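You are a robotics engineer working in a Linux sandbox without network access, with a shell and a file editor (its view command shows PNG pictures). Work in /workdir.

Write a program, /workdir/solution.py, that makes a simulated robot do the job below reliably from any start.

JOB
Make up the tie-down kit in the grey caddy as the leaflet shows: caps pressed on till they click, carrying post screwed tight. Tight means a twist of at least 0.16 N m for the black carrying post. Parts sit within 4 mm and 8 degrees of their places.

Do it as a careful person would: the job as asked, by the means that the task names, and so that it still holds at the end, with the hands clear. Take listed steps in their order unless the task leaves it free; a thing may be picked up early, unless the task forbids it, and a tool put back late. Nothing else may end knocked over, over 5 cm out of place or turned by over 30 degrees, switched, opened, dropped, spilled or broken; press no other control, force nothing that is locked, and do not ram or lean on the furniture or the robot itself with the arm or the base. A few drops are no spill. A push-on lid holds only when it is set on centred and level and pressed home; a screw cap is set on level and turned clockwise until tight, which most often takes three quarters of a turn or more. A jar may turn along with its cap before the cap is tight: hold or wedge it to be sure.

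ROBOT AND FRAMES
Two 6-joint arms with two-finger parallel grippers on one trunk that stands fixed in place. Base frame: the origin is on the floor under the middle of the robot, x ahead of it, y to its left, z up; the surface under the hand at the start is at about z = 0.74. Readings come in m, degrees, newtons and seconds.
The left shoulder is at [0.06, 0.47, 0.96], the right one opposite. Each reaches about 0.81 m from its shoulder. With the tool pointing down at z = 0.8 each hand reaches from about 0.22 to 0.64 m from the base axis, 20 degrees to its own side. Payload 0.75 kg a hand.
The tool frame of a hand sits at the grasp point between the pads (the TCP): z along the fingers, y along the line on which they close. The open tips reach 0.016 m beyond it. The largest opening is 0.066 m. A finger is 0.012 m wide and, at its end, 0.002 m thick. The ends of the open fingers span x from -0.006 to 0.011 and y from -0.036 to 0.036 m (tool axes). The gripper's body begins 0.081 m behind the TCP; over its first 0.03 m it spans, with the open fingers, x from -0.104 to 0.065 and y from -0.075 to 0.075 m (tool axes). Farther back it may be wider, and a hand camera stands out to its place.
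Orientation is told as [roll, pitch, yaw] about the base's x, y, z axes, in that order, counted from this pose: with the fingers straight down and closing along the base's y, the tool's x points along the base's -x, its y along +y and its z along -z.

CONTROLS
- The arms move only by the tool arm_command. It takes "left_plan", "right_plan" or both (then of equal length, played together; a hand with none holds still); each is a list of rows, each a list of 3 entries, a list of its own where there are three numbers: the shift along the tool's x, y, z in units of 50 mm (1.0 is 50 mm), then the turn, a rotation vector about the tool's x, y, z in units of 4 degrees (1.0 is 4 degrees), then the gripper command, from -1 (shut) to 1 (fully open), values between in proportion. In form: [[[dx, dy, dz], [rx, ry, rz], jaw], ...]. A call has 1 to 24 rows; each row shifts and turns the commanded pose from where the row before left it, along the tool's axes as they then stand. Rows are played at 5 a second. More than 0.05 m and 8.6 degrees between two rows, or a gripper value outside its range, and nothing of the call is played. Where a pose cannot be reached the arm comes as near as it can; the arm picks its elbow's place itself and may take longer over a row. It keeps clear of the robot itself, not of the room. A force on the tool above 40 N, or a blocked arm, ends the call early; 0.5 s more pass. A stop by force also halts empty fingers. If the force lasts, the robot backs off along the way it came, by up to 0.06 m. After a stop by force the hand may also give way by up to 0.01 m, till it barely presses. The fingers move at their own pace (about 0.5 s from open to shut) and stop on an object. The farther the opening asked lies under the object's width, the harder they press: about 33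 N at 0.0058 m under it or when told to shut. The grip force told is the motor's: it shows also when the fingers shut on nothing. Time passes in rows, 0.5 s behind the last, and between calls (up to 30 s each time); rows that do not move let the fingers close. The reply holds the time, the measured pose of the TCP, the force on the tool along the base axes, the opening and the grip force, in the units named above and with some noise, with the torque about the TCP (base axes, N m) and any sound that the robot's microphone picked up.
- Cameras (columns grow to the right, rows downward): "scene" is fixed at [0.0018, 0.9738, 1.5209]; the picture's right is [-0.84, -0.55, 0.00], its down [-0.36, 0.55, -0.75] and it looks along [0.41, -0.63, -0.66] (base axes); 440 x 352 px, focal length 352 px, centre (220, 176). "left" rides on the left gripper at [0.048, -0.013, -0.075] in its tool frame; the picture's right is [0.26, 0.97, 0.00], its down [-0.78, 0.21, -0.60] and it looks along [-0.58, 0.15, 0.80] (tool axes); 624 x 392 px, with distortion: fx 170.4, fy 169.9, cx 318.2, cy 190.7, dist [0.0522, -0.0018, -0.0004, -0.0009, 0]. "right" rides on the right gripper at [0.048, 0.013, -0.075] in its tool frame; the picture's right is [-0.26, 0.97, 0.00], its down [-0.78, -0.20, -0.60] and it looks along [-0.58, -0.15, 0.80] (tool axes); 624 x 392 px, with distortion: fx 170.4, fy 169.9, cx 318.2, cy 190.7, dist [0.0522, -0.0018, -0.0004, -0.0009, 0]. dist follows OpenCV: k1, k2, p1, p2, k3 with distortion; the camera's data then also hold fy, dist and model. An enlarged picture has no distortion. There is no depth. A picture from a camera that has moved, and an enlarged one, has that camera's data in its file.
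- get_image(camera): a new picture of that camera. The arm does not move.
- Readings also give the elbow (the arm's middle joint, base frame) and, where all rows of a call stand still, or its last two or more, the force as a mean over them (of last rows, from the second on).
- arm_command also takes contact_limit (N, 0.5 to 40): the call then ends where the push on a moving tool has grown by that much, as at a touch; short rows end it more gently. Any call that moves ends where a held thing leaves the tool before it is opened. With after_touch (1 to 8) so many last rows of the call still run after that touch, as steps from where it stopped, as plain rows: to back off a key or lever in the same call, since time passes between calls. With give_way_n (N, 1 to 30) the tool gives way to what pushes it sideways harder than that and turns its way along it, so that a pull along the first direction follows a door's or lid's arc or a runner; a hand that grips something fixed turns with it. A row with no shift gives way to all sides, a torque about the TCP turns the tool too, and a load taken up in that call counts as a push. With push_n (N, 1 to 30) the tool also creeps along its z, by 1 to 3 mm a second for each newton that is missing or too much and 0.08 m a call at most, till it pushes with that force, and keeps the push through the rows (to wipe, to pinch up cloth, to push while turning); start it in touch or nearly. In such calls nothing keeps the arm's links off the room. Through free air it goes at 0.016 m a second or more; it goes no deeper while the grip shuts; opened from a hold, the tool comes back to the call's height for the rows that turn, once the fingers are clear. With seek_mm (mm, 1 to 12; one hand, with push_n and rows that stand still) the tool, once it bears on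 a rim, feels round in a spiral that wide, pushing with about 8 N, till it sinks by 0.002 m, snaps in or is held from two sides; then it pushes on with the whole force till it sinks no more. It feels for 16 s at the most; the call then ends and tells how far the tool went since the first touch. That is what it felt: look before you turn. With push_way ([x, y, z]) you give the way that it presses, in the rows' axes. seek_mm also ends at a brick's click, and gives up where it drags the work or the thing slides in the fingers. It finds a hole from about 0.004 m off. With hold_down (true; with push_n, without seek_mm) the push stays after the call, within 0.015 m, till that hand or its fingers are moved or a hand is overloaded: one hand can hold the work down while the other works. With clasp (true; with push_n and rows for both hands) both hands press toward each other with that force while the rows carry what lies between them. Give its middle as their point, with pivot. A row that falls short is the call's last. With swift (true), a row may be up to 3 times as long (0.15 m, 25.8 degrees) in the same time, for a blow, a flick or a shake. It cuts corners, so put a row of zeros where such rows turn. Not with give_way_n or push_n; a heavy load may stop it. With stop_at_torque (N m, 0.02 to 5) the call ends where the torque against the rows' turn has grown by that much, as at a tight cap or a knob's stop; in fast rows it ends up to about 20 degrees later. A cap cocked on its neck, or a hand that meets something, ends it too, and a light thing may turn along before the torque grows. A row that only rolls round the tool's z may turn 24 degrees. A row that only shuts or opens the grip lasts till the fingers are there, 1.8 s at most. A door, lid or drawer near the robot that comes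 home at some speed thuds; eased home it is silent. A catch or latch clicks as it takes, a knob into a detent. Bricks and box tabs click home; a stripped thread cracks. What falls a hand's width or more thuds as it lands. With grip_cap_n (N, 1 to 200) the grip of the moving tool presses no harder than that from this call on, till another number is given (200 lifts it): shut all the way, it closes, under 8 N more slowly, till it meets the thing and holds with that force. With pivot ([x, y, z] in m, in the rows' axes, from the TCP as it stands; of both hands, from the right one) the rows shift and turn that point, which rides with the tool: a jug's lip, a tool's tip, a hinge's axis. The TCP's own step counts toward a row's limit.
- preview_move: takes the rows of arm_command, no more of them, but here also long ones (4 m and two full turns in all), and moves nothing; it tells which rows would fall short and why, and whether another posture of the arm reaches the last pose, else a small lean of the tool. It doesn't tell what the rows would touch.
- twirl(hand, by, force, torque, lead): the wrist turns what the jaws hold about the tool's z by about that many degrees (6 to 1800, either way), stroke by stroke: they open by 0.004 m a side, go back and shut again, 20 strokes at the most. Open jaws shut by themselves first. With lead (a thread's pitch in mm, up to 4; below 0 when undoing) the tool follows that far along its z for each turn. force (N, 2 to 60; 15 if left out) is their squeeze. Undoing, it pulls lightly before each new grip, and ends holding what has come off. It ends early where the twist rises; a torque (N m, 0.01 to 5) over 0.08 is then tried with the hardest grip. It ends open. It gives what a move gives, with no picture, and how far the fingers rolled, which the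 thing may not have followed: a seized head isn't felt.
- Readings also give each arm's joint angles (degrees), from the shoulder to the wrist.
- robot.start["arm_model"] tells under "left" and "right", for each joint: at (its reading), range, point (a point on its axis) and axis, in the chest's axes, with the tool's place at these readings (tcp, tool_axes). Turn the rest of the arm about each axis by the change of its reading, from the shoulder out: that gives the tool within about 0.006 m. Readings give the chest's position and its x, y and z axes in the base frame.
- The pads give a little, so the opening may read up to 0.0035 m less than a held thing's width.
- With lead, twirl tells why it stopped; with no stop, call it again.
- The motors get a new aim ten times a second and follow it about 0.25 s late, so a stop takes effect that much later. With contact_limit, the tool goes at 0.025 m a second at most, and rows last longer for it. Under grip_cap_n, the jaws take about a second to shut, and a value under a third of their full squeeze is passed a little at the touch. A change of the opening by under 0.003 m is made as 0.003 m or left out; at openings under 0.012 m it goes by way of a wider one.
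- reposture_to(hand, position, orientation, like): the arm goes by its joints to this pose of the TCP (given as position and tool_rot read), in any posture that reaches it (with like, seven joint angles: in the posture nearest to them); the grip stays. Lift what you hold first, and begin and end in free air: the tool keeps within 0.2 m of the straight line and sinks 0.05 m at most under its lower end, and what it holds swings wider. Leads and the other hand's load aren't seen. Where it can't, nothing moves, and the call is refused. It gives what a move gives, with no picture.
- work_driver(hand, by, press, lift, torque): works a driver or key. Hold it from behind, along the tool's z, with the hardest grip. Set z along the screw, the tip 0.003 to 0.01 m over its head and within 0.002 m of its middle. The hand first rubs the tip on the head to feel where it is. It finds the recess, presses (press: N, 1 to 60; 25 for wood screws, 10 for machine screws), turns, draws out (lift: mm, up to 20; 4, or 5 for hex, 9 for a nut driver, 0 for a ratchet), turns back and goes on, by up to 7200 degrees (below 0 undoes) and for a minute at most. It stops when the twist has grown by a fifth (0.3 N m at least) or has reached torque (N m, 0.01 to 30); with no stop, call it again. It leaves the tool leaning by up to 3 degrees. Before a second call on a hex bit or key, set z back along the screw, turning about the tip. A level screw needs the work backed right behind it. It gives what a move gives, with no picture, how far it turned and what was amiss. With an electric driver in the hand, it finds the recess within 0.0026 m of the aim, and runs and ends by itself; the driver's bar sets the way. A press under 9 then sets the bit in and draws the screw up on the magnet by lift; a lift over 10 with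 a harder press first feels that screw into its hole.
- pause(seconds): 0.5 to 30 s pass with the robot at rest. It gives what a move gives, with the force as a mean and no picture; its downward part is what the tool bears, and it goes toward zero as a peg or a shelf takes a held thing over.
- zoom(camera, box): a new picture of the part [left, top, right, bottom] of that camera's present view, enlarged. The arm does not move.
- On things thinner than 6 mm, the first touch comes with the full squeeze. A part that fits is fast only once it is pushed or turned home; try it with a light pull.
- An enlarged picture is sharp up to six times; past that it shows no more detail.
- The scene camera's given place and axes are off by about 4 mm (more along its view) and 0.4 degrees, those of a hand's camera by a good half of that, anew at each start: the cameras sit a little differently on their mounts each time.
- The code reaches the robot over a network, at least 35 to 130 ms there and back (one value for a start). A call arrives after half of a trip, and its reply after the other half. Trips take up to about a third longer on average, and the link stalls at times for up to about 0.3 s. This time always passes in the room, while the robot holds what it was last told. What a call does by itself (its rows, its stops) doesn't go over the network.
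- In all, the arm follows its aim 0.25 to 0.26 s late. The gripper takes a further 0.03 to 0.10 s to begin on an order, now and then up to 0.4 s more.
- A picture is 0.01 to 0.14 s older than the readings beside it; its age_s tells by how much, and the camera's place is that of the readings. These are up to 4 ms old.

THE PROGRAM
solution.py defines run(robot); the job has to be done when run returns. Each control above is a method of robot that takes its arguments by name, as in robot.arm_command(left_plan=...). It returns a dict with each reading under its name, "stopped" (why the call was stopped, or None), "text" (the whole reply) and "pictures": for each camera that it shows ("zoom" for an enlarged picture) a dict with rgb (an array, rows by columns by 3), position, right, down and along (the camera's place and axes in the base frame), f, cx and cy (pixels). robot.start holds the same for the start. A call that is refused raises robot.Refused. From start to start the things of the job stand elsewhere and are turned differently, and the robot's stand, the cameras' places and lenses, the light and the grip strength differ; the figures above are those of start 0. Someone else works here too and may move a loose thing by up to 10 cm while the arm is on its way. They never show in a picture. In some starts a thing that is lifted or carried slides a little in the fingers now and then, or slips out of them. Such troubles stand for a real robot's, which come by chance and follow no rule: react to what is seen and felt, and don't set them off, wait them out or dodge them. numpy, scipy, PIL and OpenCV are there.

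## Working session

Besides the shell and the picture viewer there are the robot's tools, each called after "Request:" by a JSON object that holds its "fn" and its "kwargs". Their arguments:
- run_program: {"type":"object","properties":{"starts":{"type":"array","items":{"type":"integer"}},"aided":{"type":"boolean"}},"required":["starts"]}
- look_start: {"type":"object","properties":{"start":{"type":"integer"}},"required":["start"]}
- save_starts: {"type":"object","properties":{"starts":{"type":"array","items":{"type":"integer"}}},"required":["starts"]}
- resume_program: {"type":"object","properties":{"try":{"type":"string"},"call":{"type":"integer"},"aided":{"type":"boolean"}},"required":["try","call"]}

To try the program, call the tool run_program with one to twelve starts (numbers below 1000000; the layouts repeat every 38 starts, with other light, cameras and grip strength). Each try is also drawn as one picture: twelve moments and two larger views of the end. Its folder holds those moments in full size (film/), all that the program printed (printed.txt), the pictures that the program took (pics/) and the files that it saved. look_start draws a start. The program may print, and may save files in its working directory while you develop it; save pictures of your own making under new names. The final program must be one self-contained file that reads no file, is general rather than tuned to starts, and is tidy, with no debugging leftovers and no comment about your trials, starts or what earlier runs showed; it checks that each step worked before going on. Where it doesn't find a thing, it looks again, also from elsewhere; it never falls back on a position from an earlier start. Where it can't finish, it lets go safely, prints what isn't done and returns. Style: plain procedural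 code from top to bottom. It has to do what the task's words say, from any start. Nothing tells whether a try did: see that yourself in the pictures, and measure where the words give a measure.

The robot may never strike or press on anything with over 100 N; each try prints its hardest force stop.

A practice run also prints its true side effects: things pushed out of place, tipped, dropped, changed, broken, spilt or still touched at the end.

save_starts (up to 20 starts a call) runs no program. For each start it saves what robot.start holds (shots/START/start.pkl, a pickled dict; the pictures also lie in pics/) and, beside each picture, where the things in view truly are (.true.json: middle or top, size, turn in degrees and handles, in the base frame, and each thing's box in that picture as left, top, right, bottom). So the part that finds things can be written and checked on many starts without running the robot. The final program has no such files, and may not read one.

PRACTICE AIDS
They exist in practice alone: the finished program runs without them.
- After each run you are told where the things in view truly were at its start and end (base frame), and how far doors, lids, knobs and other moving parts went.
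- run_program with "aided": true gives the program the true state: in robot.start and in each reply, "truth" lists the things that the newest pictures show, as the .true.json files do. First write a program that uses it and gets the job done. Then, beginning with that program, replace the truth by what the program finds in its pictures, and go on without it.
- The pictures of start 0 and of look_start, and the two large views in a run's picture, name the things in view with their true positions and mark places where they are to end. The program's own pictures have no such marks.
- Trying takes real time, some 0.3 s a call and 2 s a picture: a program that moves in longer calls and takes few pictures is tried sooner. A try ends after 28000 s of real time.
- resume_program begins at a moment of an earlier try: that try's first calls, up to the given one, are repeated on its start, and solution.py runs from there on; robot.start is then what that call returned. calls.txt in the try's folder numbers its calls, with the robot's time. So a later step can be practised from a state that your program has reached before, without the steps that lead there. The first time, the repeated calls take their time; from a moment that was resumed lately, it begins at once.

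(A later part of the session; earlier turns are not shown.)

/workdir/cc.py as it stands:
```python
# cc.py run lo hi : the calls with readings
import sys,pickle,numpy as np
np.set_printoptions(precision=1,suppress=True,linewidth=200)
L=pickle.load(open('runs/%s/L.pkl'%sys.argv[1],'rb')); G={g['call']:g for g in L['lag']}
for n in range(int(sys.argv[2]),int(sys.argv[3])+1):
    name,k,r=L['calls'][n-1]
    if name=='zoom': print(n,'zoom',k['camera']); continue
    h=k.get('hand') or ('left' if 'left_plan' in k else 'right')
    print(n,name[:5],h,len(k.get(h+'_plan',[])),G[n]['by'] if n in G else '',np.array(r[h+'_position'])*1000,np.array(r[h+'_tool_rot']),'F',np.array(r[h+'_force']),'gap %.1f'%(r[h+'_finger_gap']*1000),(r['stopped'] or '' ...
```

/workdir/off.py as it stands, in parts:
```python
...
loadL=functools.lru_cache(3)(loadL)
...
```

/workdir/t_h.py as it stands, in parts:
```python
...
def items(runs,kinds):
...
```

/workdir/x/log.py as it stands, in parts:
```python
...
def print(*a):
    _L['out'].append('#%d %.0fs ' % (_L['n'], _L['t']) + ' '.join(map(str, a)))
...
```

```bash
cd /workdir; sed -n '/plan post/,$p' runs/035_start209/out.txt | cut -c1-170; rm -f v/a.png; python3 - <<'EOF'
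exec(open('off.py').read())
L=loadL('035_start209'); print([(c,P['by'][-2:]) for c,P in L['pics'].items() if 735<c<790])
EOF
python3 cc.py 035_start209 745 786 | cut -c1-150 | awk 'NR<26'
```

```text
#723 1124s   plan post [ 289.2 -203.5  758.3]  cost 8.5 right w40 tilt 15 stop [276. -44.]
#730 1139s   plan post [ 289.6 -204.6  758. ]  cost 8.7 right w40 tilt 15 stop [276. -44.]
#745 1162s   plan post [276. -44. 791.]  cost 0.0 left w40 tilt 1 stop None
#751 1174s   plan post [274.2 -42.7 791. ]  cost 0.0 left w40 tilt 1 stop None
#760 1188s    held moved [ 3.3 -0.4 10.1  2.3 21.1  0.3] [0.1, 0.85, 0.86, 0.85, 0.55, 0.12]
#770 1197s post: 0.6 mm aside, 3.5 mm above, 0.2 degrees off its seat
#771 1198s    ! arm_command {'stopped in row 3 (left hand)': 'the torque grew by the amount asked; the commanded pose is now the measured one'} 
#792 1217s    ! arm_command {'stopped in row 15 (left hand)': 'the held thing left the tool; the commanded pose is now the measured one'} 
#821 1252s the post didn't get tight
#855 1298s    let go: found 0.77 0.7 mm aside, 3.6 mm above, 0.2 degrees
#859 1302s    let go: found 0.69 0.4 mm aside, 6.0 mm above, 0.2 degrees
#906 1451s    ! arm_command {'stopped in row 13 (left hand)': 'the torque grew by the amount asked; the commanded pose is now the measured one'} 
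#922 1465s    let go: found 0.90 1.0 mm aside, 0.5 mm above, 0.6 degrees
#925 1473s The kit is made up.
[(740, ['look_at_load', 'look_at_load']), (751, ['inspect', 'inspect']), (760, ['look_at_load', 'look_at_load']), (763, ['look_at_load', 'look_at_load']), (770, ['look_at_load', 'look_at_load'])]
745 arm_c right 7 let_go [281.7 -52.2 862. ] [ -7.1  72.7 -35.1] F [ 5.5  3.2 -3.9] gap 44.5  [ 0.1 -0.   0.1 -0.3 -0.3 -0.3]
746 arm_c right 20 park [ 310.1 -449.8 1032. ] [-1.6  0.5  4.4] F [4.6 1.2 0.9] gap 44.5  [ 0.   0.  -0.1  0.   0.   0.1]
747 repos right 0  [ 310.  -450.2 1031.7] [-1.7  0.3  4.4] F [3.5 0.2 1.5] gap 44.5  
748 arm_c left 24 take [274.2 -43.8 886. ] [  3.6  -0.5 -62.3] F [ 0.7 -1.8  1.9] gap 65.7  [-0.1 -0.3  0.6 -0.1 -0.3 -0.1]
749 repos left 0  [274.1 -43.4 883.7] [  3.6  -0.3 -62.3] F [-0.9  2.7  1.1] gap 65.7  
750 arm_c left 1 take [274.  -43.4 883.5] [  3.6  -0.2 -62.6] F [-0.6  1.5  1.2] gap 65.7  [-0.   0.1 -0.1 -0.   0.1  0.3]
751 zoom left
752 arm_c left 2 grip [273.5 -42.8 871.1] [  3.5  -0.4 -62.7] F [ 0.1 -1.4  2.4] gap 52.7  [ 0.   0.   0.1 -0.2 -0.1  0.3]
753 arm_c left 3 align [273.  -42.5 862. ] [  3.7  -0.2 -62.5] F [ 1.1 -1.7  1.7] gap 52.7  [-0.1  0.1 -0.1  0.   0.2 -0.1]
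754 arm_c left 7 lower [274.  -42.2 841.2] [  3.7  -0.4 -62.6] F [ 0.9 -1.9  2.5] gap 52.7  [ 0.  -0.   0.2  0.1 -0.1 -0.1]
755 arm_c left 3 grip [274.  -42.1 840.3] [  3.7  -0.4 -62.6] F [ 0.2 -3.2  8.6] gap 38.4  [ 0.   0.   0.1  0.  -0.1 -0. ]
756 arm_c left 4 take [274.2 -41.5 855.8] [  3.7  -0.4 -62.4] F [-0.7  0.5 -4.4] gap 38.4  [ 0.1 -0.2  0.5  0.1 -0.3 -0.1]
757 arm_c left 21 insert [486.3 185.6 874.2] [  3.3  -0.1 -33.7] F [-6.4  4.1 -0.8] gap 38.4  [ 0.1 -0.   0.4 -0.3 -0.4  0.3]
758 repos left 0  [486.4 185.5 874.2] [  3.3  -0.1 -33.7] F [-6.1  4.2 -1.7] gap 38.4  
759 arm_c left 1 look_at_load [486.6 185.5 874.3] [  3.3  -0.1 -33.7] F [-6.3  4.6 -0.3] gap 38.4  [ 0.   0.  -0.1 -0.   0.   0. ]
760 zoom left
761 arm_c left 5 insert [479.8 184.7 885. ] [  6.1 -21.  -35.7] F [ 5.  -4.5 -1.7] gap 38.4  [ 0.   0.1 -0.  -0.1  0.1  0.1]
762 arm_c left 1 look_at_load [479.7 184.7 885.1] [  6.2 -21.  -35.7] F [ 4.6 -3.8 -0.7] gap 38.4  [-0.1 -0.   0.   0.2  0.  -0.2]
763 zoom left
764 arm_c left 3 align [479.2 186.3 875.5] [  3.8 -20.2 -35.1] F [ 0.1 -0.1  1.5] gap 38.4  [ 0.   0.1  0.2  0.  -0.   0.3]
765 arm_c left 2 align [479.6 186.1 872.8] [  3.6 -20.1 -34.6] F [ 0.1 -0.2  0.8] gap 38.4  [ 0.   0.2 -0.  -0.   0.2 -0.2]
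766 arm_c left 3  [479.8 185.2 868.4] [  3.6 -20.4 -34.8] F [-4.1  2.8  5.7] gap 38.4 stopped in row 3 (left hand): the force  
767 repos left 0 lower [479.7 185.2 868.4] [  3.6 -20.4 -34.8] F [-1.5  1.2  7.9] gap 38.4  [-0.  -0.3 -0.2 -0.   0.6 -0. ]
768 arm_c left 2 lower [479.8 185.2 868.4] [  3.6 -20.5 -34.8] F [-3.5  2.1 11.5] gap 38.4  [-0.  -0.3 -0.1 -0.   0.4 -0.1]
769 arm_c left 1 look_at_load [479.8 185.2 868.3] [  3.6 -20.5 -34.8] F [-3.3  2.2 11.3] gap 38.4  [ 0.  0.  0.  0. -0. -0.]
```

```bash
cd /workdir; ls; wc -l src/*.py; cat build.py; cat ed.py
```

```text
G.json
a.txt
acc.py
acc2.py
an_err.py
an_err2.py
b.txt
ba.pkl
ba2.py
ba_caddy.py
ba_parts.py
bfit.pkl
bk.pkl
build.py
cc.py
cl.py
cr.py
dev.py
dir.pkl
drops.py
dump.py
e.py
e1.py
e7
e8
e9
ed.py
err.pkl
exlib.py
keep.pkl
keepfit.pkl
kin.py
lag3.py
lag4.py
lagfit.py
lay.py
lay2.py
lg.py
lg.sh
ls_.py
mkb.py
mkb2.py
mks.py
mont.py
mv.py
mv2.py
off.py
pics
plot.py
pr.py
resume.json
runs
seat.pkl
shots
solution.py
src
src_bak1
src_bak2
src_bak3
src_bak4
src_bak5
src_bak6
src_bak7
src_bak8
src_bak9
st.py
start0
stiff.py
sv.py
t1.py
t10.py
t11.py
t12.py
t13.py
t14.py
t15.py
t16.py
t17.py
t18.py
t19.py
t2.py
t20.py
t21.py
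t22.py
t23.py
t24.py
t25.py
t26.py
t27.py
t28.py
t29.py
t3.py
t30.py
t31.py
t32.py
t33.py
t34.py
t35.py
t36.py
t37.py
t38.py
t39.py
t4.py
t40.py
t41.py
t42.py
t43.py
t44.py
t45.py
t46.py
t47.py
t48.py
t49.py
t5.py
t50.py
t51.py
t52.py
t53.py
t54.py
t55.py
t56.py
t57.py
t58.py
t59.py
t6.py
t60.py
t61.py
t62.py
t63.py
t64.py
t65.py
t66.py
t67.py
t68.py
t69.py
t7.py
t70.py
t71.py
t72.py
t73.py
t74.py
t75.py
t8.py
t80.py
t81.py
t82.py
t83.py
t84.py
t85.py
t86.py
t87.py
t88.py
t9.py
t_b.py
t_g.py
t_h.py
t_post.py
t_reach.py
tile.py
tr.py
v
var
vf.py
vis0.py
vl.py
x
    93 src/10_geom.py
   136 src/20_models.py
   177 src/30_vision.py
   199 src/40_arm.py
   604 src/50_see.py
   283 src/60_plan.py
   185 src/70_do.py
   155 src/75_take.py
   205 src/80_put.py
   135 src/90_run.py
  2172 total
#!/usr/bin/env python3
"""build.py [extra.py ...]: solution.py = src/*.py (+ extras for development)"""
import glob,sys
t='\n'.join(open(f).read().rstrip('\n')+'\n' for f in sorted(glob.glob('/workdir/src/*.py'))+sys.argv[1:])
open('/workdir/solution.py','w').write(t); compile(t,'solution.py','exec'); print(len(t.splitlines()),'lines')
def sub(f,a,b,n=1):
    f=f if '/' in f else __import__('glob').glob('/workdir/src/'+f+'*')[0]
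    t=open(f).read(); assert a in t,(f,a); open(f,'w').write(t.replace(a,b) if n==0 else t.replace(a,b,n))
def func(f,name,new):
    import re
    f=f if '/' in f else __import__('glob').glob('/workdir/src/'+f+'*')[0]
    t=open(f).read(); m=re.search(r'^def %s\(.*?(?=^\S|\Z)'%name,t,re.S|re.M) ; 
    m=re.search(r'^def %s\(.*?\n(?=\n\n\S|\Z)'%name,t,re.S|re.M); assert m,name
    open(f,'w').write(t[:m.start()]+new.strip('\n')+'\n'+t[m.end():] if new else t[:m.start()]+t[m.end()+2:])
```

```bash
cd /workdir; cat src/75_take.py
```

```text
# ---------------------------------------------------------------- taking and setting down

def grip(hand, kind, pose, grasp):
    """Shuts the fingers on a thing at a measured pose."""
    arm, goal = arms[hand], pose @ grasp["pose"]
    cell["handled"] = True
    top = TABLE + RIM * MM if kind == "caddy" else apply(pose, POINTS[kind])[:, 2].max()
    over = top - apply(goal, TIP)[:, 2].min()
    move(hand, raised(goal, over + 12 * MM), wide_gap(grasp["width"]))
    align(hand, raised(goal, over + 3 * MM), 1.5 * MM)
    lower(hand, goal)
    stay(hand, 3, 0.0)
    if abs(arm["gap"] + 1 * MM - grasp["width"]) > grasp["play"] or arm["gap"] < 1 * MM:
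        stay(hand, 2, wide_gap(grasp["width"]))
        raise Trouble(f"the grip missed the {kind}")
    held = inv(grasp["pose"] @ nudge(offset(goal, tool(hand)) * [1, 0, 1, 0, 1, 0]))
    arm["load"] = {"kind": kind, "held": held, "taken": held, "width": arm["gap"] + 1 * MM, "gap": arm["gap"],
                   "pinch": shift(*PINCH) @ spin(1, np.arctan2(-goal[2, 0], -goal[2, 2]))}


def drag(hand, touch, way):
    """Presses the shut fingertips on a part and drags it along the table."""
    move(hand, raised(touch, 0.014), 0.0)
    align(hand, raised(touch, 0.007), 1.5 * MM)
    lower(hand, raised(touch, -3 * MM))
    move(hand, shift(*way) @ tool(hand), step=0.005, push_n=5, push_way=list(-tool(hand)[2, :3]))
    resync(hand)
    move(hand, raised(tool(hand), 0.02), step=0.01)


def take(part, seat):
    """Picks a part up for the next leg of its way. Returns the hand and where the leg ends, as plan does."""
    kind, looker = part["kind"], None
    for looks in range(8):
        cell["last seen"] = part["pose"]
        cost, hand, grasp, stop = plan(part, seat, 0.25 * looks ** 2)
        if cost >= BLOCKED:
            break
        ready = looker == hand and poised(hand, part["pose"] @ grasp["pose"])
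        if ready and not grasp["width"]:
            drag(hand, pose @ grasp["pose"], (stop - part["pose"])[:3, 3])
            part["pose"], looker = stop, None
            continue
        if ready:
            forget(part)
            cell["misses"] += [part] * bool(part["stray"])
            grip(hand, kind, pose, grasp)
            move(hand, raised(pose @ grasp["pose"], 0.016), step=0.01)
            return hand, stop
        clear_way_for(hand)
        draw_heights()
        travel(hand, lookout(part["pose"] @ grasp["pose"]), OPEN)
        stay(hand)
        looker, pose = hand, inspect(hand, part)
        if pose is None:
            break
    forget(part)
    cell["misses"].append(part)
    raise Trouble(f"no way to take the {kind} to its place" if cost >= BLOCKED else f"the {kind} isn't where it was")


def holding(hand):
    load = arms[hand]["load"]
    return bool(load) and arms[hand]["gap"] > max(load["gap"] - 4 * MM, load["gap"] / 2)


def load_pose(hand):
    return tool(hand) @ arms[hand]["load"]["held"]


def refit_load(pic):
    """Refits the held part's pose in the fingers; where it doesn't show as it was taken, it has slid or swung there."""
    arm, load = arms[pic["hand"]], pic["load"]
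    kind = {"buckle": "lever", "guard": "held guard"}.get(load["kind"], load["kind"])
    pinch, usual = inv(arm["mount"]) @ load["pinch"], inv(arm["mount"]) @ load["taken"]
    cover = hidden(pic, with_load=False)

    def refit(start, mm, degrees):
        sigma = np.r_[1.8 * MM, 0.7 * MM, mm * MM, 0.8 * DEG, degrees * DEG, 0.8 * DEG]
        T, found, _ = fit(pic, kind, start, screened(pic, kind, start), sigma, (8, 5, 3.5, 2.5, 2), inv(start) @ pinch)
        shown, due = (len(edges(pic, PATTERNS[kind], pose, cover)[0]) + 1 for pose in (T, usual))
        slid = offset(pinch, T @ inv(usual) @ pinch) * [1, 0, 1, 0, 1, 0]
        unlikely = norm(slid / spread(100, 200)) + max(0, -slid[2] - 1.5 * MM) / (10 * MM)
        return found * min(1, 1.2 * shown / due) - unlikely, T, slid

    found, T, _ = refit(usual, 0.5, 0.5)
    if found < 0.75:
        poses = pinch @ spin(1, np.arange(-36, 37, 4) * DEG) @ inv(pinch) @ usual
        shifts = grid(1 * MM, (pinch[:3, 0], -10 * MM, 10 * MM), (pinch[:3, 2], -3 * MM, 14 * MM))
        starts = scan(pic, kind, poses, shifts, cover, 2.5)[:4] + [T]
        better, moved, slid = max((refit(start, 1.8, 2.5) for start in starts), key=lambda result: result[0])
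        if better > max(found + 0.15, 0.45):
            T, load["taken"] = moved, load["pinch"] @ nudge(slid) @ inv(load["pinch"]) @ load["taken"]
    load["held"] = arm["mount"] @ T


def look_at_load(hand):
    """A picture of the held part, by which its pose in the fingers is renewed."""
    load = arms[hand]["load"]
    stay(hand)
    if not holding(hand):
        raise Trouble(f"the {load['kind']} has left the fingers")
    pic = look(hand, centre(load["kind"], load_pose(hand)), 1.7)
    refit_load(pic)
    return pic


def aim_for(hand, pose):
    """The pose for the held part, turned as suits the arm if it is round."""
    load = arms[hand]["load"]
    poses = pose @ TURNS[load["kind"]]
    tools = poses @ inv(load["held"])
    cost = costs(hand, raised(tools, 3 * MM), easy_gap(load["width"]))
    return poses[(cost + 0.15 * np.abs(joints_for(hand, tools)[:, 5] - arms[hand]["q"][5])).argmin()]


def let_go(hand, rise):
    load = arms[hand]["load"]
    arms[hand]["load"] = None
    stay(hand, 3, easy_gap(load["width"]))
    move(hand, raised(tool(hand), rise), step=0.01)


def set_down(hand, stop):
    """Puts the held part on the table; returns it as a loose part."""
    load = arms[hand]["load"]
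    kind = load["kind"]
    draw_heights()
    pose = aim_for(hand, stop)
    travel(hand, raised(pose, 0.016) @ inv(load["held"]))
    look_at_load(hand)
    if not can_be_at(hand, pose @ inv(load["held"])):
        raise Trouble(f"the {kind} has swung in the fingers")
    move(hand, raised(pose, 0.012) @ inv(load["held"]))
    lower(hand, raised(pose, -1.5 * MM) @ inv(load["held"]))
    if load_pose(hand)[2, 3] > pose[2, 3] + 9 * MM and not load.get("blocked"):
        load["blocked"] = True
        raise Trouble(f"something is in the {kind}'s way")
    cell.update({"last seen": pose, "at seat": False})
    let_go(hand, 0.04)
    if lean_of(kind, pose) > TIPPING[kind] * DEG:
        raise Trouble(f"the {kind} isn't upright yet")
    loose.append({"kind": kind, "pose": laid_flat(kind, pose), "score": 1.0, "stray": False})
    return loose[-1]


def put_aside(hand):
    """Sets the held part down on the bare table, where that is easiest."""
    load = arms[hand]["load"]
    draw_heights()
    stop = best_stop(load["kind"], [(0.0, hand, {"pose": inv(load["held"]), "width": load["width"]})], tool(hand)[:3, 3])[3]
    if stop is None:
        raise Trouble(f"there is no room to set the {load['kind']} down")
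    set_down(hand, stop)
```

```bash
cd /workdir; cat src/80_put.py
```

```text
# ---------------------------------------------------------------- putting parts in

ENTRY = {"buckle": 22, "hook": 28, "blue": 69.5, "yellow": 69.5, "cap": 69.5, "guard": 25.5, "post": 24.5}
FASTENED = ("cap", "post")
PROUD = {"cap": 5 * MM, "post": 7 * MM}
PROBES = ((0, 0), (-2.2, 0), (2.2, 0), (0, -1.8), (0, 1.8), (0, 0))
REACH = {"post": 0.575, "cap": 0.615}


def caddy_in(pic, things=()):
    """The caddy's pose as this hand finds it in the picture that it has just taken, or else in a wide one."""
    for wide, rough, enough, doubt in ((False, False, 0.55, 1), (True, False, 0.6, 1), (False, True, 0.65, 9),
                                       (True, True, 0.65, 9), (False, False, 0.42, 0)):
        view = look(pic["hand"]) if wide else pic
        T, found, info = sight_caddy(view, caddy_pose(), rough, things)
        if found > enough:
            doubt_caddy(1.5 * doubt, 0.5 * doubt)
            if learn(view, T, info):
                T = sight_caddy(view, caddy_pose(), False, things)[0] if rough else T
                draw_heights()
                return camera(view) @ T
    raise Trouble("the caddy isn't where it was")


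def beyond_reach(caddy):
    """By how much a seat lies too far from the shoulders, or too near the plate. Caps and post need an upright hand."""
    places = np.array([(caddy @ seat)[:2, 3] for _, seat in SEATS[len(seated):]])
    far = np.min([norm(places - shoulder(hand)[:2], axis=1) for hand in HANDS], 0)
    reach = [REACH.get(kind, 0.665) for kind, _ in SEATS[len(seated):]]
    return max((far - reach).max(), LIP + 0.045 - places[:, 0].min())


def in_the_way(caddy):
    """How many loose parts the caddy would touch at this pose."""
    return sum((np.abs(apply(inv(caddy) @ part["pose"], POINTS[part["kind"]])[:, :2]) < [0.175, 0.115]).all(1).any()
               for part in loose)


def slide_caddy(urgent):
    """Slides a caddy that is out of reach into reach by its wall; unless that is urgent, only where the way is free."""
    caddy = caddy_pose()
    if beyond_reach(caddy) <= 0:
        return
    slides = [shift(*way) for mm in range(15, 200, 10) for way in ring(0, 0, 0, mm, 36)]
    slide = min(slides, key=lambda slide: norm(slide[:2, 3]) + 0.03 * in_the_way(slide @ caddy)
                + 50 * max(0, beyond_reach(slide @ caddy) + 0.006))
    if in_the_way(slide @ caddy) and not urgent:
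        return
    draw_heights()
    way = slide[:2, 3] / norm(slide[:2, 3])
    levers = np.array([(caddy @ grasp["pose"])[:2, 3] - caddy[:2, 3] for grasp in GRASPS["caddy"]])
    skew = 40 * np.abs(levers @ [-way[1], way[0]]) - 10 * levers @ way
    hand, grasp = chosen("caddy", grasp_costs("caddy", [caddy], wide_gap)[0] + skew[:, None])
    clear_way_for(hand)
    travel(hand, raised(caddy @ grasp["pose"], 0.08), OPEN)
    stay(hand)
    seen = caddy_in(look(hand, caddy[:3, 3], 1.2))
    if apart(seen, caddy) > 0.02:
        raise Trouble("the caddy isn't where it was")
    grip(hand, "caddy", seen, grasp)
    try:
        move(hand, slide @ tool(hand), step=0.006)
    finally:
        let_go(hand, 0.04)
    find_caddy(hand)


def misfit(kind, pose, seat):
    """How far a part is from its seat: sideways, upward, and by what angle."""
    d = offset(seat, pose)
    lean = np.arccos(min(1, seat[:3, 2] @ pose[:3, 2]))
    return norm(d[:2]), d[2], lean if kind in ROUND + ("post",) else norm(d[3:])


def insert(hand, seat):
    """Lowers the held part onto its seat, by what the hand's camera shows. Returns with the part still held.

    Where it is blocked though the hand was on the spot, the next try is made a little to one side.
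    """
    load = arms[hand]["load"]
    kind, caddy = load["kind"], caddy_pose()
    entry, foot = ENTRY[kind] * MM - seat[2, 3], POINTS[kind][POINTS[kind][:, 2] < 0.6 * MM]
    draw_heights()
    seat = inv(caddy) @ aim_for(hand, caddy @ seat)

    def over(height):
        across = tool(hand)[:3, 1]
        x, y, _ = np.array(probes[0]) * MM @ [np.cross(across, [0, 0, 1]), across]
        goal = shift(x, y, height) @ caddy @ seat @ inv(load["held"])
        if not can_be_at(hand, goal):
            raise Trouble(f"the {kind} can't be brought to its seat as it is held")
        return goal

    probes = list(PROBES)
    travel(hand, over(entry + 0.014))
    cell["at seat"] = True
    for _ in PROBES:
        for _ in range(4):
            caddy = caddy_in(look_at_load(hand))
            if apart(tool(hand), over(0)) < 4 * MM:
                break
            move(hand, over(entry + 0.012))
        align(hand, over(entry + 0.003), 0.9 * MM)
        lower(hand, over(1 * MM))
        if "snap" in cell["heard"]:
            return
        on_the_spot = apart(tool(hand), over(0)) < 1.5 * MM
        caddy = caddy_in(look_at_load(hand))
        aside, above, angle = misfit(kind, load_pose(hand), caddy @ seat)
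        heights = apply(inv(caddy @ seat) @ load_pose(hand), foot)[:, 2]
        guided = above < entry - 3 * MM if kind in FASTENED else above < 5 * MM or heights.max() < min(entry - 7 * MM, 12 * MM)
        if guided and aside < (6.5 if above < 5 * MM else 4.5) * MM and angle < 12 * DEG:
            return
        probes = probes[int(on_the_spot):]
        move(hand, raised(tool(hand), entry + 0.012 - heights.min()), step=0.01)
    raise Trouble(f"the {kind} didn't go onto its seat")


def on_seat(hand, kind, seat, proud=0.0):
    """The pose of a part that has been let go, if it is on its seat or stands no more than proud above; else None.

    A rib looks like a buckle's cross-bar, so a buckle is placed lengthwise by its dark lever.
    """
    stay(hand, 2, max(arms[hand]["asked"], 0.05))
    place = centre(kind, caddy_pose() @ seat)
    pic = look(hand, place, np.clip(norm(place - (tool(hand) @ arms[hand]["mount"])[:3, 3]) / 0.085, 1.7, 3))
    caddy = caddy_in(pic, [(kind, caddy_pose() @ seat)])
    starts = inv(camera(pic)) @ raised(caddy @ seat, proud / 2) @ facets(kind)
    sigma, reaches = np.r_[2 * MM, 2 * MM, 2 * MM + proud / 3, 2 * DEG, 2 * DEG, 4 * DEG], (10, 6, 4, 2.5, 2)
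    T, found, _ = best_fit(fit(pic, kind, start, screened(pic, kind, start), sigma, reaches) for start in starts)
    if kind == "buckle":
        lever, share, _ = fit(pic, "lever", starts[0], screened(pic, "lever", starts[0]), sigma / [1, 1, 5, 4, 4, 1], reaches)
        T, found = T @ shift(0, offset(T, lever)[1], 0), (found + share) / 2
    aside, above, angle = misfit(kind, camera(pic) @ T, caddy @ seat)
    enough, slack = {"buckle": (0.64, 1.3 * MM), "hook": (0.7, 0), "guard": (0.4, 2.7 * MM)}.get(kind, (0.58, 0))
    level = -3.3 * MM - slack < above < 3.4 * MM + slack + proud and angle < 7 * DEG + 10 * (slack + proud)
    return camera(pic) @ T if found > enough and aside < 4.4 * MM and level else None


def click_on(hand, seat):
    """Presses a cap that sits loose on its spindle home, with the shut fingertips and the hand as upright as can be."""
    for _ in range(3):
        if "snap" in cell["heard"]:
            return
        cap = on_seat(hand, "cap", seat, PROUD["cap"])
        if cap is None:
            raise Trouble("the cap doesn't sit on its spindle")
        poses = cap @ TURNS["cap"][:, None] @ [grasp["pose"] for grasp in grasps(0, 0, 20, 16, (0,), 0, 0.0, range(0, 30, 4))]
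        cost = costs(hand, raised(poses, 0.004), 0.0) + 30 * (1 + poses[..., 2, 2])
        touch = poses.reshape(-1, 4, 4)[cost.argmin()]
        touch = shift(*apply(cap, np.array([0, 0, 0.016])) - lowest_tip(touch)) @ touch
        travel(hand, raised(touch, 0.02), 0.0)
        align(hand, raised(touch, 0.007), 1.5 * MM)
        lower(hand, touch)
        bear_down(hand, touch)
        move(hand, raised(touch, 0.03), step=0.012)
    if "snap" not in cell["heard"]:
        raise Trouble("the cap didn't click")


def tighten(hand):
    """Turns on in small steps; returns whether the twist has come to about twice the 0.16 N m that count as tight."""
    twists = []
    while len(twists) < 20 and max(twists, default=0) < 0.42:
        wind(hand, 1, 1.5 * DEG)
        twists.append(arms[hand]["twist"])
    return twists[-1] >= 0.42 or np.mean(twists[-3:]) > 0.28


def screw_on(hand):
    """Turns the post that stands on its stud clockwise till it is tight, pressing down so that the caddy stays."""
    arm, place, tight = arms[hand], tool(hand)[:3, 3], False
    for stroke in range(1, 12):
        while arm["q"][5] < 130 * DEG and not tight:
            free = wind(hand, min(24, int((140 - arm["q"][5] / DEG) / 3.5)), 3.5 * DEG, stop_at_torque=0.15)
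            tight = (not free or arm["twist"] > 0.2) and tighten(hand)
        resync(hand)
        if tight:
            return
        stay(hand, 2, wide_gap(arm["load"]["width"]))
        roll(hand, -165 * DEG, 8 * DEG)
        move(hand, raised(shift(*place - tool(hand)[:3, 3]), -min(stroke * 1.1, 6) * MM) @ tool(hand))
        stay(hand, 3, 0.0)
        if not holding(hand):
            break
    raise Trouble("the post didn't get tight")


def grip_on_seat(kind, seat):
    """Takes hold again of a part that was left at its seat, by touch if it doesn't show well; returns the hand."""
    draw_heights()
    cost = grasp_costs(kind, [caddy_pose() @ seat], wide_gap)[0]
    cost[:, [not grasp["final"] for grasp in GRASPS[kind]]] = BLOCKED
    hand, grasp = chosen(kind, cost)
    if cost.min() >= BLOCKED:
        raise Trouble(f"the {kind}'s seat is out of reach")
    clear_way_for(hand)
    travel(hand, raised(caddy_pose() @ seat @ grasp["pose"], 0.05), OPEN)
    seen = on_seat(hand, kind, seat, PROUD.get(kind, 0.0))
    if seen is None and kind == "post":
        raise Trouble("the post doesn't stand on its stud")
    pose = raised(caddy_pose() @ seat, 2.5 * MM)
    grip(hand, kind, pose if seen is None else shift(*(seen - pose)[:3, 3]) @ pose, grasp)
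    return hand
```

```bash
cd /workdir; cat src/90_run.py
```

```text
# ---------------------------------------------------------------- the job

def begin(robot):
    cell.clear()
    cell.update(robot=robot, failures=(Trouble, robot.Refused, ValueError, cv2.error), heard="", misses=[], fallen=set(),
                state=np.zeros(33), covariance=np.diag(np.r_[ERROR_SPREAD, ERROR_SPREAD, 0, 0, 0] ** 2))
    loose[:] = doubtful[:] = seated[:] = []
    take_readings(robot.start)
    for n, hand in enumerate(HANDS):
        arm, lens = arms[hand], robot.start["pictures"][hand]
        mount = inv(forward(hand, arm["q"])) @ given_pose(lens)
        arm.update({"errors": cell["state"][15 * n:15 * n + 15], "lens": lens, "given mount": mount, "mount": mount.copy(),
                    "lag": np.zeros((2, 6)), "asked": OPEN, "load": None, "parked": False, "tips": []})
        resync(hand)
        move(hand, raised(tool(hand), max(0, 1.0 - tool(hand)[2, 3])))


def fetch(kind, seat):
    """Gets a part of this kind into a hand that can put it on the seat, a fallen one first; returns that hand."""
    if cell["at seat"] and kind not in FASTENED and not any(part["kind"] == kind and part["stray"] for part in loose):
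        cell["at seat"] = False
        hand = grip_on_seat(kind, seat)
        move(hand, raised(tool(hand), ENTRY[kind] * MM - seat[2, 3] + 0.012), step=0.01)
        put_aside(hand)
    if not any(part["kind"] == kind for part in loose):
        find_stray(survey(), kind, cell["last seen"], 0.45)
    parts = [part for part in loose if part["kind"] == kind]
    if not parts:
        raise Trouble(f"no {kind} is in sight")
    parts = [part for part in parts if part["stray"]] or parts
    part = min(parts, key=lambda part: min(plan(part, seat)[0], BLOCKED) - 5 * part["score"])
    for _ in range(7):
        hand, stop = take(part, seat)
        if stop is None:
            return hand
        part = set_down(hand, stop)
    raise Trouble(f"the {kind} didn't get near enough to its seat")


def bring(kind, seat, urgent):
    """Brings a part of this kind onto its seat; returns the hand, which still holds it."""
    hand = next((hand for hand in HANDS if holding(hand)), None)
    if not hand:
        slide_caddy(urgent or kind in FASTENED)
        hand = fetch(kind, seat)
    insert(hand, seat)
    return hand


def finish(hand, kind, seat):
    """Fastens a part that is on its seat where the leaflet asks for it, lets it go and checks that it sits well."""
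    cell["last seen"] = caddy_pose() @ seat
    if kind == "post" and not holding(hand):
        hand = grip_on_seat(kind, seat)
    try:
        if kind == "post":
            screw_on(hand)
    finally:
        if arms[hand]["load"]:
            let_go(hand, 0.04)
    if kind == "cap":
        click_on(hand, seat)
    if on_seat(hand, kind, seat) is None:
        raise Trouble(f"the {kind} doesn't sit on its seat")


def recover(kind, seat):
    """After a failed step, draws the hand up and looks what has changed. Returns the hand if the part is on its seat."""
    hand = min(HANDS, key=lambda hand: arms[hand]["parked"])
    arm, caddy = arms[hand], caddy_pose()
    resync(hand)
    if arm["load"]:
        cell["last seen"] = load_pose(hand)
    if not holding(hand):
        arm["load"] = None
        stay(hand, 2, min(OPEN, max(arm["asked"], arm["gap"] + 0.008)))
    move(hand, raised(tool(hand), np.clip(TABLE + 0.13 - tool(hand)[2, 3], 0.02, 0.08)), step=0.015)
    place = centre(kind, cell["last seen"])
    pics = look_near(hand, place)
    if sum(map(learn_from, pics)) > 1:
        find_caddy(hand)
    if arm["load"]:
        note_parts(pics)
        if norm(offset(caddy, caddy_pose()) / spread(10, 3)) < 1:
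            put_aside(hand)
        return None
    if norm((place - centre(kind, caddy @ seat))[:2]) < 0.06:
        look_near(hand, centre(kind, caddy_pose() @ seat), 1)
        if on_seat(hand, kind, seat, PROUD.get(kind, 0.0)) is not None:
            return hand
    if cell["handled"] or len(misses(kind, place)) > 1:
        cell["fallen"].add(kind)
        find_stray(pics, kind, cell["last seen"], 0.58 if kind in ("buckle", "guard") else 0.45)
    note_parts(pics)
    return None


def fit_in(kind, seat):
    """Does one step of the leaflet, trying again where it fails; returns whether it is done."""
    cell.update({"handled": False, "at seat": False, "heard": ""})
    for attempt in range(18):
        try:
            hand = recover(kind, seat) if attempt else None
            finish(hand or bring(kind, seat, attempt > 1), kind, seat)
            seated.append((kind, seat))
            return True
        except cell["failures"] as trouble:
            print(trouble)
    return False


def withdraw():
    """Sets down what is still held and takes both hands clear."""
    for hand in HANDS:
        with suppress(*cell["failures"]):
            if holding(hand):
                put_aside(hand)
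        with suppress(*cell["failures"]):
            park(hand)


def run(robot):
    begin(robot)
    for _ in range(3):
        with suppress(*cell["failures"]):
            survey()
            cell["last seen"] = caddy_pose()
            break
    for kind, seat in SEATS:
        if "last seen" not in cell or not fit_in(kind, seat):
            break
    withdraw()
    left = [kind for kind, _ in SEATS[len(seated):]]
    print("Not done: " + ", ".join(left) if left else "The kit is made up.")
```

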